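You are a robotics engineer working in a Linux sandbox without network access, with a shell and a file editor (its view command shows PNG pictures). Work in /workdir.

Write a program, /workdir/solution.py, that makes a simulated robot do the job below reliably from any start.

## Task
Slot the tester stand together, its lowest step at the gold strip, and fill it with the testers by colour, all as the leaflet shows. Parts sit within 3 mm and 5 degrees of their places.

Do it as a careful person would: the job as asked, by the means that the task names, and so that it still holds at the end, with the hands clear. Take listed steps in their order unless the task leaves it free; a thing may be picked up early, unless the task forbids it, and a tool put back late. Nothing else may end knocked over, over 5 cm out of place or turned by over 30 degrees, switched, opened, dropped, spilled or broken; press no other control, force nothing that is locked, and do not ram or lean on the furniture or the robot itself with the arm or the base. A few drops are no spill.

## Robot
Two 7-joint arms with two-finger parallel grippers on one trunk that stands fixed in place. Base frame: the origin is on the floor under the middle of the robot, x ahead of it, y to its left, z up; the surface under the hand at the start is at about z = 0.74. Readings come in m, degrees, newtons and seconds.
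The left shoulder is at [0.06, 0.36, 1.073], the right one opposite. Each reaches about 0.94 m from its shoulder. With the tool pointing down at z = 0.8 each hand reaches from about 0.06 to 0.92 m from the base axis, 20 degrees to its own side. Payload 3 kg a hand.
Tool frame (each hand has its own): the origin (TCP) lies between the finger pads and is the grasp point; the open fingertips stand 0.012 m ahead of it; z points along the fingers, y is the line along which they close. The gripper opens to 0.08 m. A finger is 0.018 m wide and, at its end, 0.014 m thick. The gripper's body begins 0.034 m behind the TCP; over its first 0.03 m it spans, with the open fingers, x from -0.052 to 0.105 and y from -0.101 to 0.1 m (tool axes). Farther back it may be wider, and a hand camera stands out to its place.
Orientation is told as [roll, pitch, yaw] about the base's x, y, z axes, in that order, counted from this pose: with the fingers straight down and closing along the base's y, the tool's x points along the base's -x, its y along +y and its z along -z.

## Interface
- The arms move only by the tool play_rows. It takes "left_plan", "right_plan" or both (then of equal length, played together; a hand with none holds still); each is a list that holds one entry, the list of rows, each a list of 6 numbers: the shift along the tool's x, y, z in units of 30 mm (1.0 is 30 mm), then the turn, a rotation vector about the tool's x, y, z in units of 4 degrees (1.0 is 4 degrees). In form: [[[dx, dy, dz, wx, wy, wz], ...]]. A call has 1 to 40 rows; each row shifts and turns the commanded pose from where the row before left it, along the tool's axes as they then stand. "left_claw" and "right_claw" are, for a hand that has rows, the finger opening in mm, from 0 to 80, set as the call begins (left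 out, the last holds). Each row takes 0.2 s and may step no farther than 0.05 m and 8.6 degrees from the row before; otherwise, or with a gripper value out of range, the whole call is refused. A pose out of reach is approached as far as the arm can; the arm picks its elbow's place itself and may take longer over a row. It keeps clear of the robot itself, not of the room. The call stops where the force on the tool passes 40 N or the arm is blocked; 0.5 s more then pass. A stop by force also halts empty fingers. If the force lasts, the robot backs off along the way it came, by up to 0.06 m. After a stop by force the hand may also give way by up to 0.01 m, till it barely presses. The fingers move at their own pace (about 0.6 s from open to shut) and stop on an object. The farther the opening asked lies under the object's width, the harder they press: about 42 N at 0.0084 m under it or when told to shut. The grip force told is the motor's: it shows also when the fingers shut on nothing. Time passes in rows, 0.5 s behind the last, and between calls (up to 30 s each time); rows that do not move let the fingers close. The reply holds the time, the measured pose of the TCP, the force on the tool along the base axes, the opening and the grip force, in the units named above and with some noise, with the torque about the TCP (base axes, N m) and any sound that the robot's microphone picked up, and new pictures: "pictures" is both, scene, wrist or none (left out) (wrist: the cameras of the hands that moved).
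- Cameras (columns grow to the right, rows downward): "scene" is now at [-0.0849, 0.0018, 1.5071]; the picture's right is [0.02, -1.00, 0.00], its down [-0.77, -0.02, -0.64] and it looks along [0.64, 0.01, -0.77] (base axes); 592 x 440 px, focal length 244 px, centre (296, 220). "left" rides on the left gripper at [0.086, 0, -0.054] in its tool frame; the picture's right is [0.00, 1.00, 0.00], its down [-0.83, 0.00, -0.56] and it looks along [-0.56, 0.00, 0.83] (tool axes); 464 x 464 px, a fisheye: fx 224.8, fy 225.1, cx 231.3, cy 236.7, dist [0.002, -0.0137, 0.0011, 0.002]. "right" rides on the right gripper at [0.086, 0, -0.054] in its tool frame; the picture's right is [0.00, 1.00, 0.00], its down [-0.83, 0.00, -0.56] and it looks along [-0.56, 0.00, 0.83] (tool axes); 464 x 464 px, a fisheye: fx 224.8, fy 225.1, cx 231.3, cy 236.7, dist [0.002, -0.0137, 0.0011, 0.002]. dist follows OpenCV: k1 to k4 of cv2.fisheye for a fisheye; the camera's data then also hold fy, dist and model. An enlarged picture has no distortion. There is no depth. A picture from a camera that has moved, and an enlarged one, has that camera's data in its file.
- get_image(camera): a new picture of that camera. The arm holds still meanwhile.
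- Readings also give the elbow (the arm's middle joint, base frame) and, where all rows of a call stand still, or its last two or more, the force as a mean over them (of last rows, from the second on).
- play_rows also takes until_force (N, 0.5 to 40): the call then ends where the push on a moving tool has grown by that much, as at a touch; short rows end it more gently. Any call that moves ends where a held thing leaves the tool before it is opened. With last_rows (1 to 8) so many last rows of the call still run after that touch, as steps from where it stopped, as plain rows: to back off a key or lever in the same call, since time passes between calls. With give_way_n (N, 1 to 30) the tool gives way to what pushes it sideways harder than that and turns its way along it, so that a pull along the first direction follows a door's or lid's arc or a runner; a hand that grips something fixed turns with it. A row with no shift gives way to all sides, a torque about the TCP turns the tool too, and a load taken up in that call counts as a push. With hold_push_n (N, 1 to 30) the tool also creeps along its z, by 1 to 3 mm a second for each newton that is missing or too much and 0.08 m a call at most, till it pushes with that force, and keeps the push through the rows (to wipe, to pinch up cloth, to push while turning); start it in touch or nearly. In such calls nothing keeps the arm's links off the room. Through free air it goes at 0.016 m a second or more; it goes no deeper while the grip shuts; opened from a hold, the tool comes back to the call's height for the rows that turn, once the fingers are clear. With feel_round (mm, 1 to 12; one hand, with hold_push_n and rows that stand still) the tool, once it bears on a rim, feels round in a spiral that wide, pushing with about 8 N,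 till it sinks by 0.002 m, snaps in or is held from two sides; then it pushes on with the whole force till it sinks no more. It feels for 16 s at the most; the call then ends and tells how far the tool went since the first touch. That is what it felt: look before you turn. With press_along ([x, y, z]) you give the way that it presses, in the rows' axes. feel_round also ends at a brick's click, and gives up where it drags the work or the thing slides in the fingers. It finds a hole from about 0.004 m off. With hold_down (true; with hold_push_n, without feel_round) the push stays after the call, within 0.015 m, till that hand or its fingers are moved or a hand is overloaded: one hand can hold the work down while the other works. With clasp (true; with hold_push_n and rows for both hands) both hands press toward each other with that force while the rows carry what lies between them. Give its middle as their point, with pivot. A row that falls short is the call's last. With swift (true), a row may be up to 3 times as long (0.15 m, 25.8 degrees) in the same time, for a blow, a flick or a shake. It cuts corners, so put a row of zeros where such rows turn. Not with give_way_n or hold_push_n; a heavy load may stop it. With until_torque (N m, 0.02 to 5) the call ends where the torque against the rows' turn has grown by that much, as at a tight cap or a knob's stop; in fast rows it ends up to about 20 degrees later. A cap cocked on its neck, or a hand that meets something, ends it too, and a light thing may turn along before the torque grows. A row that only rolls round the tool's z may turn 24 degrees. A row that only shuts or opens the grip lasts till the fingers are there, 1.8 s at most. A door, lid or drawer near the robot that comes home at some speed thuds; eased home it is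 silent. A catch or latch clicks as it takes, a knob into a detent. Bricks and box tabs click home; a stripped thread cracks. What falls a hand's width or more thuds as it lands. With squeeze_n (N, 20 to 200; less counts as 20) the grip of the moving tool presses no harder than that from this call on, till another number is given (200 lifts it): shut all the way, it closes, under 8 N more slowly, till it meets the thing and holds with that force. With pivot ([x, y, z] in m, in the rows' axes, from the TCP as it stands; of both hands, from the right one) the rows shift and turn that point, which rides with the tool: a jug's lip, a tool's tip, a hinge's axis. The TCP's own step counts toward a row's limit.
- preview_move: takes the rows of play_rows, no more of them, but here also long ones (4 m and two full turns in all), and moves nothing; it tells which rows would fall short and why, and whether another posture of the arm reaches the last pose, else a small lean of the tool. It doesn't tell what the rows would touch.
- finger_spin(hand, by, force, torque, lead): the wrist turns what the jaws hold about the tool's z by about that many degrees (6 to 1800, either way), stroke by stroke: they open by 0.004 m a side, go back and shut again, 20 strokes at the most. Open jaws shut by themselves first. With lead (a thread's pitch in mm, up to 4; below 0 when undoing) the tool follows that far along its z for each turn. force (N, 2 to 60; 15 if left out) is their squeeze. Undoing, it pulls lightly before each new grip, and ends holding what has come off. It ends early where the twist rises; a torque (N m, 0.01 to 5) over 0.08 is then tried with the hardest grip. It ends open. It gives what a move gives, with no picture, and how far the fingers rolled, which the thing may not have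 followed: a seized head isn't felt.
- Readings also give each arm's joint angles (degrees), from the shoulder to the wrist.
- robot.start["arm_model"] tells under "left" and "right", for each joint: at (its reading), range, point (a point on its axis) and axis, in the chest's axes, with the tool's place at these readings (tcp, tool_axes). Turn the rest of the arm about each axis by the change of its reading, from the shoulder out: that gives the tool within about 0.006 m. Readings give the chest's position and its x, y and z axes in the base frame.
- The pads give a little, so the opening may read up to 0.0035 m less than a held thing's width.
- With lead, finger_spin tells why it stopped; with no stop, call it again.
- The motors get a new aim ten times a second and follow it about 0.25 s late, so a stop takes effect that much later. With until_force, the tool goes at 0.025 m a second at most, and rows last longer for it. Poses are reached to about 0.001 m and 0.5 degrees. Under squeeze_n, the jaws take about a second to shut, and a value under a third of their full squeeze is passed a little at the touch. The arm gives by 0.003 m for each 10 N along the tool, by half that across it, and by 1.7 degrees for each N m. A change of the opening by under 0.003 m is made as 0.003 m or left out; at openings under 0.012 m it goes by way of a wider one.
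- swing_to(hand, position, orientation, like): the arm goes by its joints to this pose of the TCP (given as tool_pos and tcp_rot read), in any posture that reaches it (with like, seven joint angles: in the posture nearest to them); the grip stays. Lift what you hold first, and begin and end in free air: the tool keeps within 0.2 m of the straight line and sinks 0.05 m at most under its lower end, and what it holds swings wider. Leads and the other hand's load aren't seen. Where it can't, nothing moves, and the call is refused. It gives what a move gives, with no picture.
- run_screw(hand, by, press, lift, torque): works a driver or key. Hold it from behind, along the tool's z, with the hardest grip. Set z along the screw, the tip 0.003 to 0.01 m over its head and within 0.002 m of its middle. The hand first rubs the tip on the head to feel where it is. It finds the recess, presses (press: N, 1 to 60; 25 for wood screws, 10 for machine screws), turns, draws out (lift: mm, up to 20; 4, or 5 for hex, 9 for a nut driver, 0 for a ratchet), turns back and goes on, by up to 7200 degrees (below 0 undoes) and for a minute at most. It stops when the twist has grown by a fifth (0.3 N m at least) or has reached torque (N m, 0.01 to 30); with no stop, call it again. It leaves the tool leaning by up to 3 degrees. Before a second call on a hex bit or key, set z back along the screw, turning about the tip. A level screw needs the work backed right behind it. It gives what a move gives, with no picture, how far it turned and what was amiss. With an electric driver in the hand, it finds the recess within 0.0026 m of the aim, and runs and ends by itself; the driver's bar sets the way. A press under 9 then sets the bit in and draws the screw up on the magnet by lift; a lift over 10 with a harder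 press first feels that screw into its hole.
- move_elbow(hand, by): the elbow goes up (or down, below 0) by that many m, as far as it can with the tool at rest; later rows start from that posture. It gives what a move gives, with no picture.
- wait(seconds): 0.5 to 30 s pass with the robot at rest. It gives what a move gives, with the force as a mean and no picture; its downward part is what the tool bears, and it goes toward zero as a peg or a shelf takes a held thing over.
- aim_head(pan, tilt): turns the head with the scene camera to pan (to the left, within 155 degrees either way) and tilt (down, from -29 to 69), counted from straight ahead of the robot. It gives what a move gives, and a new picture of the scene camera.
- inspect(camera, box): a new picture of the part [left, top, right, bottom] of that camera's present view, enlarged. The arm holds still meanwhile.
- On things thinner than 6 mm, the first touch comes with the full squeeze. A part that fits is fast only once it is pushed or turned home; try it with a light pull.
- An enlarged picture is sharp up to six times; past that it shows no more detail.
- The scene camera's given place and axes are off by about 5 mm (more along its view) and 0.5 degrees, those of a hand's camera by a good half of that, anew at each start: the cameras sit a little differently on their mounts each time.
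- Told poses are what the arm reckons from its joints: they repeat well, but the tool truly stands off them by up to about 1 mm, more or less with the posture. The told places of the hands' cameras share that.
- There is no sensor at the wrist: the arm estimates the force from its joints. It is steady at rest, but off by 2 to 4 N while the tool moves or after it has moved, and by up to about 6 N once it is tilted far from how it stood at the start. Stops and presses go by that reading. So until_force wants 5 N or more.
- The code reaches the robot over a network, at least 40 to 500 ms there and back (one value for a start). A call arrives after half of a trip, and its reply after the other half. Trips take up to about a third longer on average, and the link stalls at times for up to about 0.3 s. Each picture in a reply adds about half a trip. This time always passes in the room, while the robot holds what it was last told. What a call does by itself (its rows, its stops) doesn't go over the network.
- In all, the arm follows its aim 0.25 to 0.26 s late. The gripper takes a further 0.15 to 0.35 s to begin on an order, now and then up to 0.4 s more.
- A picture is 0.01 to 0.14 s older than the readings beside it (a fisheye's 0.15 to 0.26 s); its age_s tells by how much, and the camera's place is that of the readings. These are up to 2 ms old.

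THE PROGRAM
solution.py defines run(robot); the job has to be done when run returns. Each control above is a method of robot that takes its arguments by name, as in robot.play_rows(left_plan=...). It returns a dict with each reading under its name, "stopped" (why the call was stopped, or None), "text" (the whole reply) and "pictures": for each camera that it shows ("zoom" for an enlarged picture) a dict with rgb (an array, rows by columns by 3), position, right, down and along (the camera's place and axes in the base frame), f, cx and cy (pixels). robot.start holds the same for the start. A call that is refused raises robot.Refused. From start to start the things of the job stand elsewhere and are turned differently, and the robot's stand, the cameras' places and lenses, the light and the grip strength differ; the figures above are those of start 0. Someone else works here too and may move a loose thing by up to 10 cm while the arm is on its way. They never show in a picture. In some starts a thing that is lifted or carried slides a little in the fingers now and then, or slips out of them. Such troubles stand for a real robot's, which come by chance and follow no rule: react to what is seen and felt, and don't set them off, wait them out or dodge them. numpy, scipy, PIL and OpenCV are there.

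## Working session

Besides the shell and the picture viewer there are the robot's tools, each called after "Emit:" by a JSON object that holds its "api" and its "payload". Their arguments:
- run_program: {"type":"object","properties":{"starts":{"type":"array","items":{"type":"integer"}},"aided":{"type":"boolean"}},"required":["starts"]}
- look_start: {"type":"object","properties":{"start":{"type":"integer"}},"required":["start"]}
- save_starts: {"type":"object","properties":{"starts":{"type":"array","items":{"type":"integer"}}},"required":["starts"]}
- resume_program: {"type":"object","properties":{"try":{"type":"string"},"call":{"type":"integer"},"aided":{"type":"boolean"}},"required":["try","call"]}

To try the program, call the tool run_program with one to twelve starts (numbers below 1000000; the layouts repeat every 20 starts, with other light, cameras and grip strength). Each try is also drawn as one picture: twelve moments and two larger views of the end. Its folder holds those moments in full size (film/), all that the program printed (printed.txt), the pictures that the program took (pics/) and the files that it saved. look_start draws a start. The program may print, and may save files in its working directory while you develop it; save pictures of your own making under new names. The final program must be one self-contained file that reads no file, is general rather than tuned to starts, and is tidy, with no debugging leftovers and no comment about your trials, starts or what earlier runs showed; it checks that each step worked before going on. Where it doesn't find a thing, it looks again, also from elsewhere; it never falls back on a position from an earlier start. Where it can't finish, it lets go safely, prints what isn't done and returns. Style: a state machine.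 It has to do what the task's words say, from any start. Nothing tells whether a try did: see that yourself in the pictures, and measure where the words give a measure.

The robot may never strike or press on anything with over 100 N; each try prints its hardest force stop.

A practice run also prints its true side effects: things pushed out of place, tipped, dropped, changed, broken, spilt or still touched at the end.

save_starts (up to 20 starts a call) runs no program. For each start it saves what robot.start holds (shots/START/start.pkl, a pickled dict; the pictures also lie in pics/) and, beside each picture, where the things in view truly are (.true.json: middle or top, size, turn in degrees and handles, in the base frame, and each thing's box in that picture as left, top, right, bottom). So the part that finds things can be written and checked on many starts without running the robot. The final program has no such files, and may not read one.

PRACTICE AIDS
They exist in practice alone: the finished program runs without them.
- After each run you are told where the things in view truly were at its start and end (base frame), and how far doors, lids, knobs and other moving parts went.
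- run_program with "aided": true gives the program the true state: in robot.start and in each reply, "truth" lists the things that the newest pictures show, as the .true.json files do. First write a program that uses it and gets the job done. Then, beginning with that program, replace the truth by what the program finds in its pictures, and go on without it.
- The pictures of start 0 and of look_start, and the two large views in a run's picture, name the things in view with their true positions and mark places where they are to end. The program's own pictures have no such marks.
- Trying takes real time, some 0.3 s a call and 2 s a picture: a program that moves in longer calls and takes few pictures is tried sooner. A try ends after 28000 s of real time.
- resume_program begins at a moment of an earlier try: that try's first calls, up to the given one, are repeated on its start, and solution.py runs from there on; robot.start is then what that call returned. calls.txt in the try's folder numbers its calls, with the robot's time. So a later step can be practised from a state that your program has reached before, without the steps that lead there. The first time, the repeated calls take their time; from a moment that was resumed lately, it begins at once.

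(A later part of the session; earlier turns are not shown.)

Emit:
{"api": "run_program", "payload": {"starts": [320,322,323,324,325,326,327,328,329,330,335,336]}}

```text
start 320: the program ran to its end; ended at 3010 s after 1284 calls; force stops 0; side effects: none; picture: runs/046_start320/film.png
truly, at the start (base frame, m): stand plinth middle [0.588, -0.025, 0.753], turned -7.0 degrees; stepped cheek middle [0.635, -0.192, 0.82], turned 0.0 degrees; stepped cheek middle [0.634, -0.242, 0.82], turned 0.0 degrees; cross brace middle [0.634, -0.292, 0.766], turned 0.0 degrees; header sign middle [0.634, -0.342, 0.801], turned 0.0 degrees; tester pot middle [0.379, -0.223, 0.76], turned 20.0 degrees; tester pot middle [0.343, 0.102, 0.76], turned 78.0 degrees; tester pot middle [0.343, -0.374, 0.76], turned -153.0 degrees; pot shelf middle [0.561, 0.3, 0.746], turned 3.0 degrees; tester dropper middle [0.482, 0.5, 0.784], turned 134.0 degrees; tester dropper middle [0.405, -0.32, 0.784], turned -160.0 degrees; tester dropper middle [0.408, 0.093, 0.784], turned 99.0 degrees; tester dropper middle [0.409, -0.04, 0.784], turned -175.0 degrees; bottle shelf middle [0.566, 0.216, 0.746], turned 0.0 degrees; tester spray middle [0.394, 0.018, 0.784], turned -60.0 degrees; tester spray middle [0.588, -0.447, 0.784], turned 37.0 degrees
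truly, at the end (base frame, m): stand plinth middle [0.588, -0.025, 0.753], turned -7.0 degrees; stepped cheek middle [0.481, -0.006, 0.826], turned 83.0 degrees; stepped cheek middle [0.696, -0.033, 0.826], turned 83.0 degrees; cross brace middle [0.589, -0.015, 0.797], turned -7.0 degrees; header sign middle [0.599, 0.066, 0.92], turned 173.0 degrees; tester pot middle [0.516, -0.084, 0.81], turned -78.0 degrees; tester pot middle [0.58, -0.092, 0.81], turned 84.0 degrees; tester pot middle [0.643, -0.1, 0.81], turned 137.0 degrees; pot shelf middle [0.579, -0.092, 0.792], turned -7.0 degrees; tester dropper middle [0.513, -0.026, 0.866], turned -93.0 degrees; tester dropper middle [0.562, -0.032, 0.866], turned 117.0 degrees; tester dropper middle [0.611, -0.038, 0.866], turned 179.0 degrees; tester dropper middle [0.661, -0.044, 0.866], turned -143.0 degrees; bottle shelf middle [0.587, -0.035, 0.824], turned -7.0 degrees; tester spray middle [0.396, 0.199, 0.784], turned 117.0 degrees; tester spray middle [0.57, 0.027, 0.898], turned 30.0 degrees
Not done: pink spray, teal spray, black spray, brown dropper, red dropper, orange dropper, blue dropper, yellow pot

start 322: the program ran to its end; ended at 1490 s after 581 calls; force stops 0; side effects: none; picture: runs/046_start322/film.png
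truly, at the start (base frame, m): stand plinth middle [0.591, 0.016, 0.753], turned -101.0 degrees; stepped cheek middle [0.59, -0.181, 0.82], turned 2.0 degrees; stepped cheek middle [0.592, -0.231, 0.82], turned 2.0 degrees; cross brace middle [0.594, -0.281, 0.766], turned 2.0 degrees; header sign middle [0.596, -0.331, 0.801], turned 2.0 degrees; tester pot middle [0.433, -0.407, 0.76], turned -12.0 degrees; tester pot middle [0.34, 0.242, 0.76], turned -74.0 degrees; tester pot middle [0.373, -0.21, 0.76], turned 105.0 degrees; pot shelf middle [0.589, 0.322, 0.746], turned -1.0 degrees; tester dropper middle [0.413, 0.209, 0.784], turned -92.0 degrees; tester dropper middle [0.642, -0.395, 0.784], turned -61.0 degrees; tester dropper middle [0.346, -0.117, 0.784], turned 28.0 degrees; tester dropper middle [0.413, -0.121, 0.784], turned 5.0 degrees; bottle shelf middle [0.589, 0.222, 0.746], turned 2.0 degrees; tester spray middle [0.41, -0.046, 0.784], turned -177.0 degrees; tester spray middle [0.513, -0.436, 0.784], turned -116.0 degrees
truly, at the end (base frame, m): stand plinth middle [0.591, 0.016, 0.753], turned -101.0 degrees; stepped cheek middle [0.618, 0.121, 0.826], turned -11.0 degrees; stepped cheek middle [0.575, -0.091, 0.826], turned -11.0 degrees; cross brace middle [0.601, 0.014, 0.797], turned -101.0 degrees; header sign middle [0.682, -0.002, 0.92], turned 79.0 degrees; tester pot middle [0.538, 0.091, 0.81], turned -173.0 degrees; tester pot middle [0.525, 0.028, 0.81], turned -88.0 degrees; tester pot middle [0.513, -0.035, 0.81], turned -104.0 degrees; pot shelf middle [0.525, 0.029, 0.792], turned 79.0 degrees; tester dropper middle [0.595, 0.09, 0.866], turned 76.0 degrees; tester dropper middle [0.586, 0.041, 0.866], turned -135.0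 degrees; tester dropper middle [0.576, -0.007, 0.866], turned 105.0 degrees; tester dropper middle [0.567, -0.056, 0.866], turned 6.0 degrees; bottle shelf middle [0.639, 0.006, 0.856], turned 79.0 degrees; tester spray middle [0.653, 0.079, 0.898], turned -113.0 degrees; tester spray middle [0.644, 0.03, 0.898], turned 158.0 degrees
Not done: teal spray, black spray

start 323: the program ran to its end; ended at 980 s after 452 calls; force stops 0; side effects: none; picture: runs/046_start323/film.png
truly, at the start (base frame, m): stand plinth middle [0.606, 0.054, 0.753], turned 82.0 degrees; stepped cheek middle [0.585, -0.135, 0.82], turned 0.0 degrees; stepped cheek middle [0.585, -0.185, 0.82], turned 0.0 degrees; cross brace middle [0.585, -0.235, 0.766], turned 0.0 degrees; header sign middle [0.585, -0.285, 0.801], turned 0.0 degrees; tester pot middle [0.366, -0.243, 0.76], turned 164.0 degrees; tester pot middle [0.414, 0.079, 0.76], turned 178.0 degrees; tester pot middle [0.397, -0.157, 0.76], turned -120.0 degrees; pot shelf middle [0.578, 0.356, 0.746], turned -2.0 degrees; tester dropper middle [0.402, 0.309, 0.784], turned -134.0 degrees; tester dropper middle [0.412, -0.337, 0.784], turned -33.0 degrees; tester dropper middle [0.361, -0.091, 0.784], turned -93.0 degrees; tester dropper middle [0.431, -0.042, 0.784], turned 69.0 degrees; bottle shelf middle [0.566, 0.257, 0.746], turned -4.0 degrees; tester spray middle [0.409, 0.016, 0.784], turned 133.0 degrees; tester spray middle [0.624, -0.36, 0.784], turned -44.0 degrees
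truly, at the end (base frame, m): stand plinth middle [0.607, 0.054, 0.753], turned 82.0 degrees; stepped cheek middle [0.588, -0.053, 0.826], turned 172.0 degrees; stepped cheek middle [0.616, 0.162, 0.826], turned 172.0 degrees; cross brace middle [0.597, 0.055, 0.797], turned -98.0 degrees; header sign middle [0.516, 0.066, 0.92], turned -98.0 degrees; tester pot middle [0.667, -0.019, 0.81], turned 156.0 degrees; tester pot middle [0.676, 0.046, 0.81], turned -12.0 degrees; tester pot middle [0.683, 0.108, 0.81], turned -55.0 degrees; pot shelf middle [0.675, 0.045, 0.792], turned -98.0 degrees; tester dropper middle [0.608, -0.023, 0.866], turned -121.0 degrees; tester dropper middle [0.614, 0.028, 0.866], turned -26.0 degrees; tester dropper middle [0.621, 0.077, 0.866], turned -179.0 degrees; tester dropper middle [0.627, 0.127, 0.866], turned -77.0 degrees; bottle shelf middle [0.617, 0.052, 0.824], turned -98.0 degrees; tester spray middle [0.55, -0.014, 0.898], turned -70.0 degrees; tester spray middle [0.557, 0.035, 0.898], turned -36.0 degrees
The stand is built and filled.

start 324: the program ran to its end; ended at 1537 s after 581 calls; force stops 0; side effects: none; picture: runs/046_start324/film.png
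truly, at the start (base frame, m): stand plinth middle [0.592, -0.071, 0.753], turned -86.0 degrees; stepped cheek middle [0.632, -0.265, 0.82], turned -1.0 degrees; stepped cheek middle [0.631, -0.315, 0.82], turned -1.0 degrees; cross brace middle [0.63, -0.365, 0.766], turned -1.0 degrees; header sign middle [0.628, -0.415, 0.801], turned -1.0 degrees; tester pot middle [0.422, -0.031, 0.76], turned 132.0 degrees; tester pot middle [0.355, 0.161, 0.76], turned -76.0 degrees; tester pot middle [0.347, -0.376, 0.76], turned 179.0 degrees; pot shelf middle [0.604, 0.214, 0.746], turned 0.0 degrees; tester dropper middle [0.401, 0.284, 0.784], turned -179.0 degrees; tester dropper middle [0.407, -0.422, 0.784], turned -167.0 degrees; tester dropper middle [0.33, -0.268, 0.784], turned 80.0 degrees; tester dropper middle [0.373, 0.098, 0.784], turned -157.0 degrees; bottle shelf middle [0.567, 0.128, 0.746], turned -2.0 degrees; tester spray middle [0.424, -0.296, 0.784], turned 43.0 degrees; tester spray middle [0.353, -0.158, 0.784], turned 22.0 degrees
truly, at the end (base frame, m): stand plinth middle [0.592, -0.071, 0.753], turned -86.0 degrees; stepped cheek middle [0.59, 0.037, 0.826], turned 4.0 degrees; stepped cheek middle [0.605, -0.179, 0.826], turned 4.0 degrees; cross brace middle [0.602, -0.071, 0.797], turned 94.0 degrees; header sign middle [0.684, -0.065, 0.92], turned 94.0 degrees; tester pot middle [0.521, -0.013, 0.81], turned 137.0 degrees; tester pot middle [0.525, -0.077, 0.81], turned -79.0 degrees; tester pot middle [0.53, -0.141, 0.81], turned 45.0 degrees; pot shelf middle [0.525, -0.076, 0.792], turned -86.0 degrees; tester dropper middle [0.576, 0.003, 0.866], turned -10.0 degrees; tester dropper middle [0.58, -0.048, 0.866], turned 53.0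 degrees; tester dropper middle [0.584, -0.098, 0.866], turned -143.0 degrees; tester dropper middle [0.587, -0.147, 0.866], turned -155.0 degrees; bottle shelf middle [0.582, -0.072, 0.824], turned -86.0 degrees; tester spray middle [0.635, 0.006, 0.898], turned -117.0 degrees; tester spray middle [0.639, -0.044, 0.898], turned 102.0 degrees
Not done: teal spray, black spray

start 325: the program ran to its end; ended at 2563 s after 864 calls; force stops 0; side effects: none; picture: runs/046_start325/film.png
truly, at the start (base frame, m): stand plinth middle [0.597, 0.009, 0.753], turned -97.0 degrees; stepped cheek middle [0.617, -0.207, 0.82], turned 3.0 degrees; stepped cheek middle [0.619, -0.257, 0.82], turned 3.0 degrees; cross brace middle [0.621, -0.307, 0.766], turned 3.0 degrees; header sign middle [0.624, -0.357, 0.801], turned 3.0 degrees; tester pot middle [0.418, -0.169, 0.76], turned 30.0 degrees; tester pot middle [0.471, 0.387, 0.76], turned -69.0 degrees; tester pot middle [0.43, -0.333, 0.76], turned 40.0 degrees; pot shelf middle [0.58, 0.306, 0.746], turned -1.0 degrees; tester dropper middle [0.375, 0.309, 0.784], turned 77.0 degrees; tester dropper middle [0.374, -0.233, 0.784], turned 12.0 degrees; tester dropper middle [0.379, 0.141, 0.784], turned 161.0 degrees; tester dropper middle [0.405, -0.053, 0.784], turned -148.0 degrees; bottle shelf middle [0.586, 0.216, 0.746], turned -6.0 degrees; tester spray middle [0.329, 0.001, 0.784], turned -26.0 degrees; tester spray middle [0.328, -0.108, 0.784], turned 114.0 degrees
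truly, at the end (base frame, m): stand plinth middle [0.597, 0.009, 0.753], turned -97.0 degrees; stepped cheek middle [0.615, 0.116, 0.826], turned -6.0 degrees; stepped cheek middle [0.59, -0.099, 0.826], turned -6.0 degrees; cross brace middle [0.607, 0.008, 0.797], turned 84.0 degrees; header sign middle [0.689, -0.001, 0.92], turned 83.0 degrees; tester pot middle [0.538, 0.08, 0.81], turned -141.0 degrees; tester pot middle [0.531, 0.016, 0.81], turned 102.0 degrees; tester pot middle [0.421, -0.6, 0.76], turned -35.0 degrees; pot shelf middle [0.53, 0.016, 0.792], turned 83.0 degrees; tester dropper middle [0.595, 0.084, 0.866], turned -80.0 degrees; tester dropper middle [0.59, 0.034, 0.866], turned -174.0 degrees; tester dropper middle [0.585, -0.015, 0.866], turned 152.0 degrees; tester dropper middle [0.579, -0.065, 0.866], turned -68.0 degrees; bottle shelf middle [0.646, 0.003, 0.856], turned 84.0 degrees; tester spray middle [0.395, 0.024, 0.784], turned -84.0 degrees; tester spray middle [0.643, 0.227, 0.784], turned 131.0 degrees
Not done: pink spray, purple spray, green pot

start 326: the program ran to its end; ended at 432 s after 262 calls; force stops 0; side effects: none; picture: runs/046_start326/film.png
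truly, at the start (base frame, m): stand plinth middle [0.676, -0.07, 0.753], turned -176.0 degrees; stepped cheek middle [0.596, -0.249, 0.82], turned 5.0 degrees; stepped cheek middle [0.601, -0.299, 0.82], turned 5.0 degrees; cross brace middle [0.605, -0.349, 0.766], turned 5.0 degrees; header sign middle [0.609, -0.399, 0.801], turned 5.0 degrees; tester pot middle [0.314, -0.109, 0.76], turned -36.0 degrees; tester pot middle [0.423, 0.025, 0.76], turned -53.0 degrees; tester pot middle [0.343, -0.305, 0.76], turned 130.0 degrees; pot shelf middle [0.504, 0.468, 0.746], turned 178.0 degrees; tester dropper middle [0.353, 0.165, 0.784], turned 56.0 degrees; tester dropper middle [0.549, -0.478, 0.784], turned -56.0 degrees; tester dropper middle [0.367, 0.335, 0.784], turned 57.0 degrees; tester dropper middle [0.385, -0.162, 0.784], turned 161.0 degrees; bottle shelf middle [0.532, 0.187, 0.746], turned 13.0 degrees; tester spray middle [0.566, 0.097, 0.784], turned 72.0 degrees; tester spray middle [0.391, -0.048, 0.784], turned -102.0 degrees
truly, at the end (base frame, m): stand plinth middle [0.658, -0.057, 0.753], turned -176.0 degrees; stepped cheek middle [0.766, -0.054, 0.827], turned -86.0 degrees; stepped cheek middle [0.551, -0.069, 0.826], turned -86.0 degrees; cross brace middle [0.659, -0.067, 0.797], turned -176.0 degrees; header sign middle [0.57, -0.599, 0.795], turned 0.0 degrees; tester pot middle [0.314, -0.109, 0.76], turned -36.0 degrees; tester pot middle [0.423, 0.025, 0.76], turned -53.0 degrees; tester pot middle [0.343, -0.305, 0.76], turned 130.0 degrees; pot shelf middle [0.505, 0.424, 0.746], turned -179.0 degrees; tester dropper middle [0.353, 0.165, 0.784], turned 56.0 degrees; tester dropper middle [0.549, -0.478, 0.784], turned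 -56.0 degrees; tester dropper middle [0.367, 0.335, 0.784], turned 57.0 degrees; tester dropper middle [0.385, -0.162, 0.784], turned 161.0 degrees; bottle shelf middle [0.532, 0.187, 0.746], turned 13.0 degrees; tester spray middle [0.566, 0.097, 0.784], turned 72.0 degrees; tester spray middle [0.391, -0.048, 0.784], turned -102.0 degrees
Not done: pot shelf, middle shelf, top shelf, header sign, pink spray, purple spray, teal spray, black spray, brown dropper, red dropper, orange dropper, blue dropper, white pot, yellow pot, green pot

start 327: the program ran to its end; ended at 157 s after 54 calls; force stops 0; side effects: none; picture: runs/046_start327/film.png
truly, at the start (base frame, m): stand plinth middle [0.738, 0.064, 0.753], turned -105.0 degrees; stepped cheek middle [0.807, -0.163, 0.82], turned -4.0 degrees; stepped cheek middle [0.803, -0.213, 0.82], turned -4.0 degrees; cross brace middle [0.8, -0.262, 0.766], turned -4.0 degrees; header sign middle [0.796, -0.312, 0.801], turned -4.0 degrees; tester pot middle [0.512, -0.166, 0.76], turned -174.0 degrees; tester pot middle [0.62, 0.466, 0.76], turned 97.0 degrees; tester pot middle [0.597, -0.199, 0.76], turned 18.0 degrees; pot shelf middle [0.695, 0.359, 0.746], turned 3.0 degrees; tester dropper middle [0.515, 0.023, 0.784], turned 33.0 degrees; tester dropper middle [0.479, -0.316, 0.784], turned -100.0 degrees; tester dropper middle [0.5, 0.399, 0.784], turned -58.0 degrees; tester dropper middle [0.499, -0.058, 0.784], turned 74.0 degrees; bottle shelf middle [0.719, 0.279, 0.746], turned -2.0 degrees; tester spray middle [0.481, 0.275, 0.784], turned 23.0 degrees; tester spray middle [0.496, 0.189, 0.784], turned 140.0 degrees
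truly, at the end (base frame, m): stand plinth middle [0.819, 0.072, 0.753], turned -105.0 degrees; stepped cheek middle [0.807, -0.163, 0.82], turned -4.0 degrees; stepped cheek middle [0.803, -0.213, 0.82], turned -4.0 degrees; cross brace middle [0.8, -0.262, 0.766], turned -4.0 degrees; header sign middle [0.796, -0.312, 0.801], turned -4.0 degrees; tester pot middle [0.512, -0.166, 0.76], turned -174.0 degrees; tester pot middle [0.62, 0.466, 0.76], turned 97.0 degrees; tester pot middle [0.597, -0.199, 0.76], turned 18.0 degrees; pot shelf middle [0.695, 0.359, 0.746], turned 3.0 degrees; tester dropper middle [0.515, 0.023, 0.784], turned 33.0 degrees; tester dropper middle [0.479, -0.316, 0.784], turned -100.0 degrees; tester dropper middle [0.5, 0.399, 0.784], turned -58.0 degrees; tester dropper middle [0.499, -0.058, 0.784], turned 74.0 degrees; bottle shelf middle [0.719, 0.279, 0.746], turned -2.0 degrees; tester spray middle [0.481, 0.275, 0.784], turned 23.0 degrees; tester spray middle [0.496, 0.189, 0.784], turned 140.0 degrees
Not done: left cheek, right cheek, cross brace, pot shelf, middle shelf, top shelf, header sign, pink spray, purple spray, teal spray, black spray, brown dropper, red dropper, orange dropper, blue dropper, white pot, yellow pot, green pot

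start 328: the program ran to its end; ended at 921 s after 422 calls; force stops 0; side effects: none; picture: runs/046_start328/film.png
truly, at the start (base frame, m): stand plinth middle [0.613, -0.032, 0.753], turned -84.0 degrees; stepped cheek middle [0.596, -0.229, 0.82], turned -1.0 degrees; stepped cheek middle [0.595, -0.279, 0.82], turned -1.0 degrees; cross brace middle [0.594, -0.329, 0.766], turned -1.0 degrees; header sign middle [0.593, -0.379, 0.801], turned -1.0 degrees; tester pot middle [0.419, -0.149, 0.76], turned 37.0 degrees; tester pot middle [0.405, 0.095, 0.76], turned -83.0 degrees; tester pot middle [0.348, -0.245, 0.76], turned 59.0 degrees; pot shelf middle [0.551, 0.276, 0.746], turned 0.0 degrees; tester dropper middle [0.401, 0.212, 0.784], turned 150.0 degrees; tester dropper middle [0.765, -0.443, 0.784], turned 167.0 degrees; tester dropper middle [0.367, 0.348, 0.784], turned 18.0 degrees; tester dropper middle [0.36, -0.02, 0.784], turned 141.0 degrees; bottle shelf middle [0.586, 0.175, 0.746], turned -3.0 degrees; tester spray middle [0.333, 0.112, 0.784], turned -16.0 degrees; tester spray middle [0.464, -0.501, 0.784], turned -48.0 degrees
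truly, at the end (base frame, m): stand plinth middle [0.613, -0.032, 0.753], turned -84.0 degrees; stepped cheek middle [0.608, 0.076, 0.826], turned 6.0 degrees; stepped cheek middle [0.629, -0.139, 0.826], turned 6.0 degrees; cross brace middle [0.623, -0.031, 0.797], turned 96.0 degrees; header sign middle [0.705, -0.023, 0.92], turned 95.0 degrees; tester pot middle [0.54, 0.027, 0.81], turned -109.0 degrees; tester pot middle [0.547, -0.037, 0.81], turned -81.0 degrees; tester pot middle [0.552, -0.102, 0.81], turned -152.0 degrees; pot shelf middle [0.546, -0.038, 0.792], turned -84.0 degrees; tester dropper middle [0.595, 0.043, 0.866], turned -24.0 degrees; tester dropper middle [0.6, -0.007, 0.866], turned 112.0 degrees; tester dropper middle [0.605, -0.058, 0.866], turned -171.0 degrees; tester dropper middle [0.61, -0.106, 0.866], turned 23.0 degrees; bottle shelf middle [0.661, -0.027, 0.856], turned 95.0 degrees; tester spray middle [0.655, 0.048, 0.898], turned -86.0 degrees; tester spray middle [0.658, -0.002, 0.898], turned -133.0 degrees
The stand is built and filled.

start 329: the program ran to its end; ended at 839 s after 484 calls; force stops 0; side effects: none; picture: runs/046_start329/film.png
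truly, at the start (base frame, m): stand plinth middle [0.808, 0.091, 0.753], turned -180.0 degrees; stepped cheek middle [0.716, -0.075, 0.82], turned 4.0 degrees; stepped cheek middle [0.72, -0.125, 0.82], turned 4.0 degrees; cross brace middle [0.724, -0.175, 0.766], turned 4.0 degrees; header sign middle [0.727, -0.225, 0.801], turned 4.0 degrees; tester pot middle [0.516, 0.09, 0.76], turned -132.0 degrees; tester pot middle [0.487, 0.006, 0.76], turned 178.0 degrees; tester pot middle [0.443, -0.285, 0.76], turned -24.0 degrees; pot shelf middle [0.695, 0.413, 0.746], turned -179.0 degrees; tester dropper middle [0.483, 0.214, 0.784], turned -97.0 degrees; tester dropper middle [0.499, -0.166, 0.784], turned -85.0 degrees; tester dropper middle [0.603, 0.026, 0.784], turned 42.0 degrees; tester dropper middle [0.429, -0.185, 0.784], turned -3.0 degrees; bottle shelf middle [0.697, 0.323, 0.746], turned 2.0 degrees; tester spray middle [0.425, 0.384, 0.784], turned -59.0 degrees; tester spray middle [0.438, -0.101, 0.784], turned 62.0 degrees
truly, at the end (base frame, m): stand plinth middle [0.733, 0.124, 0.753], turned 179.0 degrees; stepped cheek middle [0.841, 0.116, 0.826], turned -91.0 degrees; stepped cheek middle [0.625, 0.12, 0.826], turned -91.0 degrees; cross brace middle [0.733, 0.113, 0.797], turned -1.0 degrees; header sign middle [0.731, 0.031, 0.92], turned -1.0 degrees; tester pot middle [0.799, 0.19, 0.81], turned -178.0 degrees; tester pot middle [0.735, 0.191, 0.81], turned 137.0 degrees; tester pot middle [0.671, 0.192, 0.81], turned -28.0 degrees; pot shelf middle [0.735, 0.191, 0.792], turned 179.0 degrees; tester dropper middle [0.808, 0.132, 0.866], turned 7.0 degrees; tester dropper middle [0.759, 0.133, 0.866], turned -73.0 degrees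; tester dropper middle [0.709, 0.134, 0.866], turned -37.0 degrees; tester dropper middle [0.659, 0.135, 0.866], turned -7.0 degrees; bottle shelf middle [0.733, 0.076, 0.856], turned -1.0 degrees; tester spray middle [0.808, 0.074, 0.898], turned -18.0 degrees; tester spray middle [0.758, 0.075, 0.898], turned 46.0 degrees
The stand is built and filled.

start 330: the program ran to its end; ended at 2352 s after 1091 calls; force stops 0; side effects: none; picture: runs/046_start330/film.png
truly, at the start (base frame, m): stand plinth middle [0.689, -0.013, 0.753], turned 91.0 degrees; stepped cheek middle [0.58, -0.213, 0.82], turned 12.0 degrees; stepped cheek middle [0.59, -0.262, 0.82], turned 12.0 degrees; cross brace middle [0.6, -0.311, 0.766], turned 12.0 degrees; header sign middle [0.61, -0.36, 0.801], turned 12.0 degrees; tester pot middle [0.444, 0.029, 0.76], turned -44.0 degrees; tester pot middle [0.327, 0.27, 0.76], turned 157.0 degrees; tester pot middle [0.371, -0.28, 0.76], turned 45.0 degrees; pot shelf middle [0.574, 0.282, 0.746], turned -3.0 degrees; tester dropper middle [0.374, 0.118, 0.784], turned -102.0 degrees; tester dropper middle [0.401, -0.143, 0.784], turned -132.0 degrees; tester dropper middle [0.412, 0.317, 0.784], turned 114.0 degrees; tester dropper middle [0.375, 0.025, 0.784], turned -34.0 degrees; bottle shelf middle [0.568, 0.186, 0.746], turned -7.0 degrees; tester spray middle [0.419, 0.408, 0.784], turned -136.0 degrees; tester spray middle [0.329, -0.039, 0.784], turned -11.0 degrees
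truly, at the end (base frame, m): stand plinth middle [0.616, -0.012, 0.753], turned 93.0 degrees; stepped cheek middle [0.616, -0.12, 0.826], turned -178.0 degrees; stepped cheek middle [0.607, 0.095, 0.826], turned -177.0 degrees; header sign middle [0.525, -0.016, 0.92], turned -88.0 degrees; tester pot middle [0.444, 0.029, 0.76], turned -44.0 degrees; tester pot middle [0.645, 0.501, 0.76], turned -138.0 degrees; tester pot middle [0.371, -0.28, 0.76], turned 45.0 degrees; pot shelf middle [0.684, -0.01, 0.792], turned -88.0 degrees; tester dropper middle [0.47, 0.602, 0.784], turned -99.0 degrees; tester dropper middle [0.519, 0.501, 0.784], turned -176.0 degrees; tester dropper middle [0.57, 0.603, 0.784], turned 117.0 degrees; tester dropper middle [0.421, -0.6, 0.784], turned 6.0 degrees; bottle shelf middle [0.569, -0.015, 0.856], turned -87.0 degrees; tester spray middle [0.572, -0.09, 0.898], turned -163.0 degrees; tester spray middle [0.521, -0.55, 0.784], turned -135.0 degrees; tester spray middle [0.369, 0.601, 0.784], turned 119.0 degrees
Not done: purple spray, teal spray, black spray, brown dropper, red dropper, orange dropper, blue dropper, white pot, yellow pot, green pot

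start 335: the program ran to its end; ended at 365 s after 195 calls; force stops 0; side effects: none; picture: runs/046_start335/film.png
truly, at the start (base frame, m): stand plinth middle [0.504, -0.08, 0.753], turned 2.0 degrees; stepped cheek middle [0.505, -0.282, 0.82], turned -17.0 degrees; stepped cheek middle [0.49, -0.329, 0.82], turned -17.0 degrees; cross brace middle [0.476, -0.377, 0.766], turned -17.0 degrees; header sign middle [0.461, -0.425, 0.801], turned -17.0 degrees; tester pot middle [0.253, -0.436, 0.76], turned -91.0 degrees; tester pot middle [0.346, 0.42, 0.76], turned -59.0 degrees; tester pot middle [0.309, -0.031, 0.76], turned -87.0 degrees; pot shelf middle [0.468, 0.262, 0.746], turned 0.0 degrees; tester dropper middle [0.242, 0.158, 0.784], turned -177.0 degrees; tester dropper middle [0.234, -0.135, 0.784], turned 7.0 degrees; tester dropper middle [0.315, 0.054, 0.784], turned 140.0 degrees; tester dropper middle [0.481, 0.084, 0.784], turned -7.0 degrees; bottle shelf middle [0.485, 0.17, 0.746], turned 0.0 degrees; tester spray middle [0.311, -0.147, 0.784], turned 138.0 degrees; tester spray middle [0.242, -0.274, 0.784], turned -106.0 degrees
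truly, at the end (base frame, m): stand plinth middle [0.504, -0.08, 0.753], turned 2.0 degrees; stepped cheek middle [0.396, -0.079, 0.826], turned 92.0 degrees; stepped cheek middle [0.612, -0.072, 0.826], turned 92.0 degrees; cross brace middle [0.474, -0.377, 0.766], turned -17.0 degrees; header sign middle [0.471, 0.525, 0.795], turned 180.0 degrees; tester pot middle [0.253, -0.436, 0.76], turned -91.0 degrees; tester pot middle [0.346, 0.42, 0.76], turned -59.0 degrees; tester pot middle [0.309, -0.031, 0.76], turned -87.0 degrees; pot shelf middle [0.468, 0.262, 0.746], turned 0.0 degrees; tester dropper middle [0.242, 0.158, 0.784], turned -177.0 degrees; tester dropper middle [0.234, -0.135, 0.784], turned 7.0 degrees; tester dropper middle [0.315, 0.054, 0.784], turned 140.0 degrees; tester dropper middle [0.481, 0.084, 0.784], turned -7.0 degrees; bottle shelf middle [0.485, 0.17, 0.746], turned 0.0 degrees; tester spray middle [0.311, -0.147, 0.784], turned 138.0 degrees; tester spray middle [0.242, -0.274, 0.784], turned -106.0 degrees
Not done: cross brace, pot shelf, middle shelf, top shelf, header sign, pink spray, purple spray, teal spray, black spray, brown dropper, red dropper, orange dropper, blue dropper, white pot, yellow pot, green pot

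start 336: the program ran to its end; ended at 1489 s after 672 calls; force stops 0; side effects: none; picture: runs/046_start336/film.png
truly, at the start (base frame, m): stand plinth middle [0.768, 0.037, 0.753], turned -180.0 degrees; stepped cheek middle [0.704, -0.121, 0.82], turned -2.0 degrees; stepped cheek middle [0.702, -0.171, 0.82], turned -2.0 degrees; cross brace middle [0.701, -0.22, 0.766], turned -2.0 degrees; header sign middle [0.699, -0.27, 0.801], turned -2.0 degrees; tester pot middle [0.556, -0.395, 0.76], turned 82.0 degrees; tester pot middle [0.468, 0.466, 0.76], turned 118.0 degrees; tester pot middle [0.484, -0.215, 0.76], turned -113.0 degrees; pot shelf middle [0.619, 0.316, 0.746], turned 4.0 degrees; tester dropper middle [0.459, 0.318, 0.784], turned 90.0 degrees; tester dropper middle [0.754, -0.406, 0.784], turned 74.0 degrees; tester dropper middle [0.524, -0.011, 0.784], turned -178.0 degrees; tester dropper middle [0.464, -0.329, 0.784], turned -68.0 degrees; bottle shelf middle [0.658, 0.207, 0.746], turned 6.0 degrees; tester spray middle [0.578, 0.064, 0.784], turned -34.0 degrees; tester spray middle [0.579, -0.045, 0.784], turned 157.0 degrees
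truly, at the end (base frame, m): stand plinth middle [0.692, 0.037, 0.753], turned 179.0 degrees; stepped cheek middle [0.8, 0.03, 0.826], turned -91.0 degrees; stepped cheek middle [0.584, 0.034, 0.826], turned -91.0 degrees; cross brace middle [0.692, 0.027, 0.797], turned -1.0 degrees; header sign middle [0.691, -0.055, 0.92], turned -1.0 degrees; tester pot middle [0.758, 0.103, 0.81], turned 60.0 degrees; tester pot middle [0.693, 0.105, 0.81], turned 159.0 degrees; tester pot middle [0.629, 0.107, 0.81], turned -117.0 degrees; pot shelf middle [0.693, 0.105, 0.792], turned -1.0 degrees; tester dropper middle [0.768, 0.046, 0.866], turned 155.0 degrees; tester dropper middle [0.717, 0.047, 0.866], turned -71.0 degrees; tester dropper middle [0.669, 0.047, 0.866], turned -86.0 degrees; tester dropper middle [0.618, 0.049, 0.866], turned -73.0 degrees; bottle shelf middle [0.692, -0.011, 0.856], turned -1.0 degrees; tester spray middle [0.571, 0.499, 0.784], turned -97.0 degrees; tester spray middle [0.717, -0.012, 0.898], turned -161.0 degrees
Not done: pink spray
```

```bash
cd /workdir && for s in 327 335 326; do echo == $s; grep -n "STATE\|HOLD\|SLID \|STOP\|REFUSED" runs/046_start$s/log.txt | grep -v "changed by as much" | cut -c1-170 | tail -32; done
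```

```text
== 327
144:123.3 #53 STATE draw_plinth
145:123.3 #53 STATE choose
146:123.3 #53 STATE choose
147:123.3 #53 STATE draw_plinth
148:123.3 #53 STATE choose
149:123.3 #53 STATE choose
150:123.3 #53 STATE draw_plinth
151:123.3 #53 STATE choose
152:123.3 #53 STATE choose
153:123.3 #53 STATE draw_plinth
154:123.3 #53 STATE choose
155:123.3 #53 STATE choose
156:123.3 #53 STATE draw_plinth
157:123.3 #53 STATE choose
158:123.3 #53 STATE choose
159:123.3 #53 STATE draw_plinth
160:123.3 #53 STATE choose
161:123.3 #53 STATE choose
162:123.3 #53 STATE draw_plinth
163:123.3 #53 STATE choose
164:123.3 #53 STATE choose
165:123.3 #53 STATE draw_plinth
166:123.3 #53 STATE choose
167:123.3 #53 STATE choose
168:123.3 #53 STATE draw_plinth
169:123.3 #53 STATE choose
170:123.3 #53 STATE choose
171:123.3 #53 STATE draw_plinth
172:123.3 #53 STATE choose
173:123.3 #53 STATE choose
174:123.3 #53 STATE finish
176:156.9 #54 STATE report
== 335
399:268.4 #137 STATE failed cross brace
400:268.4 #137 STATE choose
401:268.4 #137 STATE take cross brace right turn 180 grip [4] seating False
410:277.1 #143 STATE failed cross brace
411:277.1 #143 STATE choose
412:277.1 #143 STATE take cross brace right turn 180 grip [4] seating False
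421:285.6 #149 STATE failed cross brace
422:285.6 #149 STATE choose
423:285.6 #149 STATE take cross brace right turn 0 grip [3] seating False
435:299.6 #156 STATE failed cross brace
436:299.6 #156 STATE choose
437:299.6 #156 STATE take cross brace right turn 0 grip [3] seating False
448:308.4 #162 STATE failed cross brace
449:308.4 #162 STATE choose
450:308.4 #162 STATE take cross brace right turn 0 grip [3] seating False
461:317.0 #168 STATE failed cross brace
462:317.0 #168 STATE choose
463:317.0 #168 STATE take cross brace right turn 0 grip [3] seating False
474:326.3 #174 STATE failed cross brace
475:326.3 #174 STATE choose
476:326.3 #174 STATE take cross brace right turn 180 grip [4] seating False
486:340.3 #181 STATE failed cross brace
487:340.3 #181 STATE choose
488:340.3 #181 STATE take cross brace right turn 180 grip [4] seating False
497:349.0 #187 STATE failed cross brace
498:349.0 #187 STATE choose
499:349.0 #187 STATE finish
500:349.0 #187 STATE lay_down
509:356.0 #190    SLID header sign [-0.3  0.   5.1  0.  -0.   0. ]
514:362.6 #194 STATE choose
515:362.6 #194 STATE finish
517:364.9 #195 STATE report
== 326
392:299.5 #171 STATE failed pot shelf
393:299.5 #171 STATE choose
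394:299.5 #171 STATE take pot shelf left turn 0 grip [0] seating True
405:308.0 #177 STATE put pot shelf left turn 0 grip [0] seating True
436:324.2 #187 STATE failed pot shelf
437:324.2 #187 STATE choose
438:324.2 #187 STATE put pot shelf left turn 0 grip [0] seating True
469:337.2 #197 STATE failed pot shelf
470:337.2 #197 STATE choose
471:337.2 #197 STATE put pot shelf left turn 0 grip [0] seating True
502:349.9 #207 STATE failed pot shelf
503:349.9 #207 STATE choose
504:349.9 #207 STATE put pot shelf left turn 0 grip [0] seating True
535:362.7 #217 STATE failed pot shelf
536:362.7 #217 STATE choose
537:362.7 #217 STATE put pot shelf left turn 0 grip [0] seating True
568:375.3 #227 STATE failed pot shelf
569:375.3 #227 STATE choose
570:375.3 #227 STATE put pot shelf left turn 0 grip [0] seating True
601:388.0 #237 STATE failed pot shelf
602:388.0 #237 STATE choose
603:388.0 #237 STATE put pot shelf left turn 0 grip [0] seating True
634:401.0 #247 STATE failed pot shelf
635:401.0 #247 STATE choose
636:401.0 #247 STATE finish
637:401.0 #247 STATE lay_down
650:413.0 #254 STATE choose
651:413.0 #254 STATE finish
652:413.0 #254 STATE lay_down
665:428.8 #261 STATE choose
666:428.8 #261 STATE finish
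668:431.5 #262 STATE report
```

```bash
cd /workdir && for s in 322; do echo == $s; grep -n "STATE\|HOLD\|SLID \|STOP\|REFUSED" runs/046_start$s/log.txt | grep -v "changed by as much" | grep -v "STATE choose" | cut -c1-150 | sed -n 22,70p; done
```

```text
== 322
398:244.3 #152 STATE failed top shelf
400:244.3 #152 STATE take top shelf left turn 180 grip [1] seating True
410:253.5 #158 STATE put top shelf left turn 180 grip [1] seating True
432:269.0 #168 STATE check
439:270.6 #169 STATE put header sign right turn 0 grip [0] seating True
473:294.1 #185 STATE check
483:297.1 #188 STATE take pink spray left turn 285 grip [0] seating True
498:313.0 #196 STATE put pink spray left turn 285 grip [0] seating True
523:326.1 #205 STATE check
530:327.7 #206 STATE take purple spray right turn 75 grip [0] seating True
543:341.8 #213 STATE put purple spray right turn 75 grip [0] seating True
569:360.7 #223 STATE check
576:362.3 #224 STATE take teal spray left turn 285 grip [0] seating True
588:378.8 #233 STATE put teal spray left turn 285 grip [0] seating True
649:398.2 #240 STATE relocate
653:413.5 #246 STATE failed teal spray
655:413.5 #246 STATE put teal spray left turn 0 grip [0] seating True
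680:433.0 #249 STATE relocate
683:446.4 #254 STATE failed teal spray
685:446.4 #254 STATE put teal spray left turn 0 grip [0] seating True
710:466.4 #257 STATE relocate
713:479.7 #262 STATE failed teal spray
715:479.7 #262 STATE put teal spray left turn 0 grip [0] seating True
740:500.1 #265 STATE relocate
743:513.3 #270 STATE failed teal spray
745:513.3 #270 STATE put teal spray left turn 0 grip [0] seating True
770:536.3 #273 STATE relocate
773:549.7 #278 STATE failed teal spray
775:549.7 #278 STATE put teal spray left turn 0 grip [0] seating True
800:570.3 #281 STATE relocate
803:583.0 #286 STATE failed teal spray
805:583.0 #286 STATE put teal spray left turn 0 grip [0] seating True
830:601.8 #289 STATE relocate
833:615.5 #294 STATE failed teal spray
835:615.5 #294 STATE put teal spray left turn 0 grip [0] seating True
860:634.5 #297 STATE relocate
863:646.8 #302 STATE failed teal spray
865:646.8 #302 STATE put teal spray left turn 0 grip [0] seating True
890:665.6 #305 STATE relocate
893:678.7 #310 STATE failed teal spray
895:678.7 #310 STATE put teal spray left turn 0 grip [0] seating True
920:699.8 #313 STATE relocate
923:713.2 #318 STATE failed teal spray
925:713.2 #318 STATE put teal spray left turn 0 grip [0] seating True
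950:732.5 #321 STATE relocate
953:745.3 #326 STATE failed teal spray
955:745.3 #326 STATE put teal spray left turn 0 grip [0] seating True
980:764.3 #329 STATE relocate
983:776.8 #334 STATE failed teal spray
```

```bash
cd /workdir && sed -n 498,522p runs/046_start322/log.txt | cut -c1-170; echo ...; sed -n 588,604p runs/046_start322/log.txt | cut -c1-170; echo; sed -n 405,436p runs/046_start326/log.txt | cut -c1-170; diff tmp/src_ctx12b/50_world.py tmp/src_ctx13a/50_world.py
```

```text
313.0 #196 STATE put pink spray left turn 285 grip [0] seating True
314.3 #197     play_ l 3  [411.2 -45.7 950.1] [ -0.1 -19.9 -74.8] F [-1.   0.  -1.6] gap 18.3  
316.8 #198     swing l 0  [655.3  80.1 972.5] [ -0.1 -19.9 -11.5] F [-1.9 -1.  -1.2] gap 18.3  
317.8 #199     play_ l 2  [655.2  80.1 972.8] [ -0.1 -19.9 -11.6] F [-1.7 -0.9 -1.2] gap 18.3  
317.8 #199    LOOK left 199
317.8 #199       fit group22 pr 5.0 d [-0.4 -2.1  0.   0.  -0.   0.2] q 0.75 1290 0.8
317.8 #199       fit SPRAY pr 1.2 d [ 0.   1.4 -0.5  0.1  0.  -0. ] q 0.83 133 0.9
317.8 #199       fit SPRAY pr 5 d [-2.   1.4 -6.1  0.1  0.  -0. ] q 0.83 133 0.9
317.8 #199       fit SPRAY pr 5 d [ 2.2  1.1 -4.6 -0.1 -2.   0. ] q 0.39 153 1.0
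317.8 #199       fit SPRAY pr 10 d [-2.   1.4 -6.1  0.1  0.  -0. ] q 0.83 133 0.9
317.8 #199       fit group1 pr 1.2 d [ 0.1 -0.   0.5 -0.  -0.   0.1] q 0.85 379 1.0
319.3 #200     play_ l 2  [653.1  79.6 967.4] [  0.  -19.9 -11.1] F [-0.3  0.3 -1.1] gap 18.3  
320.6 #201     play_ l 1 {'until_force': 9} [652.7  79.6 946.8] [ -0.1 -19.9 -11.1] F [-0.1 -0.4  0. ] gap 18.3  
321.6 #202     play_ l 2  [652.8  79.7 947.1] [ -0.1 -19.9 -11.1] F [-0.1 -0.3  0.1] gap 18.3  
321.6 #202    LOOK left 202
321.6 #202       fit group22 pr 5.0 d [ 0.1  0.   0.   0.  -0.   0. ] q 0.74 1216 0.8
321.6 #202       fit SPRAY pr 1.2 d [ 0.7  1.  -1.2  0.1 -0.4 -0. ] q 0.82 135 0.9
321.6 #202       fit SPRAY pr 5 d [-1.   1.  -7.   0.2 -0.7 -0.1] q 0.82 135 0.9
321.6 #202       fit SPRAY pr 5 d [ 2.5  0.8 -5.  -0.2 -2.6  0.1] q 0.55 153 1.0
321.6 #202       fit SPRAY pr 10 d [-1.   1.  -7.   0.2 -0.7 -0.1] q 0.82 135 0.9
321.6 #202       fit group1 pr 1.2 d [-0.1 -0.2  0.6 -0.  -0.   0. ] q 0.79 362 0.9
323.1 #203     play_ l 2  [654.   79.5 938.4] [  0.  -19.9 -11.1] F [ 0.3 -0.5  0.1] gap 18.3  
324.6 #204     play_ l 1 {'until_force': 9} [654.   79.6 925.3] [  0.  -19.9 -11.1] F [-0.5 -0.6  2. ] gap 18.3 STOP the force on the tool changed by as much as was asked
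324.6 #204    SLIDE pink spray l True end-home [-0.   0.   0.7] miss 0.6 fails 0
326.1 #205     play_ l 1 {'left_claw': 26.5} [654.   79.6 925.4] [ -0.1 -19.9 -11.1] F [-0.6 -0.5  1.8] gap 26.2  
...
378.8 #233 STATE put teal spray left turn 285 grip [0] seating True
380.8 #234     play_ l 6  [ 612.3  481.9 1074.9] [ -0.1 -20.  -75.1] F [-0.2 -0.1 -2.5] gap 18.3  
384.7 #235     swing l 0  [ 420.1  180.3 1074.7] [  0.  -20.1 -11.1] F [ 0.6  1.8 -0.6] gap 18.3  
387.1 #236     swing l 0  [ 633.9  -18.8 1074.8] [  0.2 -19.8 -10.9] F [-1.3 -0.4 -1.8] gap 18.3  
388.1 #237     play_ l 2  [ 633.5  -18.4 1075.1] [  0.2 -19.8 -10.9] F [-1.1 -0.5 -1.8] gap 18.3  
388.1 #237    LOOK left 237
388.1 #237       fit group22 pr 5.0 d [-5.9  0.9 -0.   0.  -0.  -0.1] q 0.44 1347 0.8
388.1 #237       fit group22 pr 16 d [-5.9  0.9 -0.   0.  -0.  -0.1] q 0.44 1350 0.8
388.1 #237       fit group22 pr 20 d [  2.  -39.2  -0.    0.   -0.   -0.1] q 0.43 1432 0.8
388.1 #237       fit group22 pr 20 d [ 32.9 -12.5  -0.    0.   -0.   -0.1] q 0.43 1355 0.8
388.1 #237       fit group22 pr 20 d [24.9 27.8 -0.   0.  -0.  -0.2] q 0.41 1322 0.8
388.1 #237       fit group22 pr 20 d [-14.   41.4  -0.    0.   -0.   -0.3] q 0.40 1315 0.7
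388.1 #237       fit group22 pr 20 d [-44.7  14.1  -0.    0.   -0.   -0.1] q 0.42 1404 0.8
388.1 #237       fit group22 pr 20 d [17.5 45.   0.   0.  -0.   0.8] q 0.22 1714 0.9
388.1 #237       fit group22 pr 20 d [18.8 -8.3  0.  -0.  -0.   0.4] q 0.25 1762 0.9
388.1 #237       fit group22 pr 20 d [59.2  6.   0.  -0.  -0.  -0.5] q 0.21 1775 0.9
388.1 #237       fit group22 pr 20 d [-4.3 34.6  0.  -0.  -0.   0. ] q 0.15 1549 0.9

308.0 #177 STATE put pot shelf left turn 0 grip [0] seating True
309.3 #178     play_ l 3  [467.3 454.3 874.6] [ 0.2  0.  90.5] F [-0.4  0.2 -1.3] gap 25.7  
313.4 #179     swing l 0  [684.7  13.6 874.5] [  0.    0.1 -85.7] F [-0.4  0.8 -1.4] gap 25.7  
314.4 #180     play_ l 2  [684.7  13.8 875.3] [ -0.1   0.1 -86.2] F [-0.7  0.  -1.4] gap 25.7  
314.4 #180    LOOK left 180
314.4 #180       fit group18 pr 5.0 d [-1.7  1.9  0.  -0.  -0.  -0.1] q 0.79 523 0.5
314.4 #180       fit POT_SHELF pr 1.2 d [-1.8  0.5  0.2  0.2 -0.4  0.1] q 0.53 317 0.9
314.4 #180       fit POT_SHELF pr 5 d [-2.6  0.5 -5.2  0.1 -0.9  0.1] q 0.52 318 0.9
314.4 #180       fit POT_SHELF pr 5 d [-2.3  0.1 -5.5  0.3  0.4  0.3] q 0.27 332 0.9
314.4 #180       fit POT_SHELF pr 10 d [-2.6  0.4 -5.1  0.1 -1.   0. ] q 0.52 318 0.9
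314.4 #180       fit group18 pr 1.2 d [ 0.  -0.2  0.6  0.  -0.   0. ] q 0.83 527 0.5
316.1 #181     play_ l 2  [686.1  14.1 849.4] [  0.2   0.3 -86.2] F [ 0.2  0.5 -0.8] gap 25.7  
317.5 #182     play_ l 1 {'until_force': 9} [686.3  14.1 830.4] [  0.2   0.2 -86.2] F [ 0.2  0.5 -1.3] gap 25.7  
318.5 #183     play_ l 2  [685.9  14.  829.5] [  0.1   0.2 -86.2] F [ 0.1  1.  -1.4] gap 25.7  
318.5 #183    LOOK left 183
318.5 #183       fit group18 pr 5.0 d [-0.3  0.3  0.  -0.   0.  -0.1] q 0.75 461 0.4
318.5 #183       fit POT_SHELF pr 1.2 d [-1.5  0.7 -0.3  0.2 -0.5  0.2] q 0.54 317 0.9
318.5 #183       fit POT_SHELF pr 5 d [-1.9  0.6 -5.9  0.2 -0.8  0.2] q 0.54 317 0.9
318.5 #183       fit POT_SHELF pr 5 d [-2.9  0.8 -5.8  0.1 -2.6  0.2] q 0.24 330 0.9
318.5 #183       fit POT_SHELF pr 10 d [-1.9  0.6 -5.9  0.2 -0.8  0.2] q 0.54 317 0.9
318.5 #183       fit group18 pr 1.2 d [ 0.4 -0.3  0.7 -0.  -0.   0. ] q 0.79 460 0.4
320.0 #184     play_ l 2  [685.6  13.1 821.4] [  0.1   0.2 -86.2] F [ 0.8  0.1 -1.8] gap 25.7  
321.5 #185     play_ l 1 {'until_force': 14} [686.5  13.4 814. ] [  0.8   0.5 -85.9] F [-0.5  0.2  0.9] gap 25.7 STOP the force on the tool changed by as much as was aske
322.5 #186     play_ l 2  [686.   13.5 814.4] [  0.5   0.5 -85.9] F [0.6 0.9 0.7] gap 25.7  
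322.5 #186    LOOK left 186
322.5 #186       fit POT_SHELF pr 1.2 d [-1.3  0.4 -0.2 -0.2 -0.4  0.3] q 0.54 319 0.9
322.5 #186       fit POT_SHELF pr 5 d [-1.5  0.4 -6.1 -0.2 -0.5  0.4] q 0.54 318 0.9
322.5 #186       fit POT_SHELF pr 5 d [ 0.1 -1.1 -8.3 -0.2 -0.8  0.4] q 0.27 331 0.9
322.5 #186       fit POT_SHELF pr 10 d [-1.5  0.5 -6.1 -0.2 -0.5  0.4] q 0.54 318 0.9
322.5 #186    SLIDE pot shelf l False end-home [ 0.1  0.1 11. ] miss 12.2 fails 5
324.2 #187     play_ l 4  [685.3  13.9 845.3] [  0.3   0.5 -85.9] F [0.2 0.1 0. ] gap 25.7  
324.2 #187 STATE failed pot shelf
55c55
<     bad_tries: tuple = ()     # the arm, grip and turn of each of those
---
>     bad_plans: tuple = ()     # the plans of those steps
68c68,69
<         return tilt_of(self.pose) > 45
---
>         """Whether it is on its side; a cheek that leans on something has to be taken in the same way."""
>         return tilt_of(self.pose) > (10 if self.shape is CHEEK else 45)
103a105,107
>     cheek_grips += [Grip(shift(87, 0, height) @ turn(x=-side * 90) @ tool_pose((0, 0, 11.6), way * side * 90, way * lean),
>                          30, 44, lean / 200, lying=True)
>                     for height in (107, 126) for side in (1, -1) for way in (1, -1) for lean in (25, 45)]
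123c127
<     (height, width), slants = ((31, 39.5), (36, 48)) if shape is POT else ((69.5, 18.5), (45, 55))
---
>     (height, width), slants = ((31, 39.5), (36, 48)) if shape is POT else ((71, 18.5), (45, 55))
126c130
<     grips += [Grip(tool_pose((-3, 0, height + (3 if shape is POT else 1)), 0, lean), width, width + 13, 0, True) for lean in slants]
---
>     grips += [Grip(tool_pose((-3, 0, height + 3 * (shape is POT)), 0, lean), width, width + 13, 0, True) for lean in slants]
209c213,214
<         return fit_pose(shape, views, root.pose, prior, self.solids(members), jumps=jumps)
---
>         level = inverse(root.pose) @ shift(*root.pose[:3, 3]) @ turn(z=yaw_of(root.pose))
>         return fit_pose(shape, views, root.pose, prior, self.solids(members), level, jumps)
306c311
<         if thing in self.racked:  # back in its slot, standing or lying flat
---
>         if thing in self.racked:  # back in its slot, toppled beside it, or standing or lying flat elsewhere
307a313
>             foot = shift(z=thing.shape.skin[:, 2].min())
311a318,321
>             toppled = [raised(slot @ foot, 16) @ turn(x=roll) @ inverse(foot) for roll in range(-90, 91, 9)]
>             toppled = [fit_pose(thing.shape, views, start, (8, 8, 6, 4, 2, 2), blockers, foot, jumps=3) for start in toppled]
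>             fits += [fit_pose(thing.shape, views, fit.pose, (3, 3, 3, 2, 2, 2), blockers)
>                      for fit in sorted(toppled, key=lambda fit: -fit.quality)[:4]]
316c326,327
<             fits += [fit for fit in askew if fit.quality > 0.55 and not thing.shape.overlaps(fit.pose, blockers)]
---
>             fits += [fit for fit in askew if fit.quality > 0.55]
>         fits = fits[:1] + [fit for fit in fits[1:] if not thing.shape.overlaps(fit.pose, blockers)]
328c339
<         if thing.is_lying:
---
>         if thing.is_lying and thing.is_round:
```

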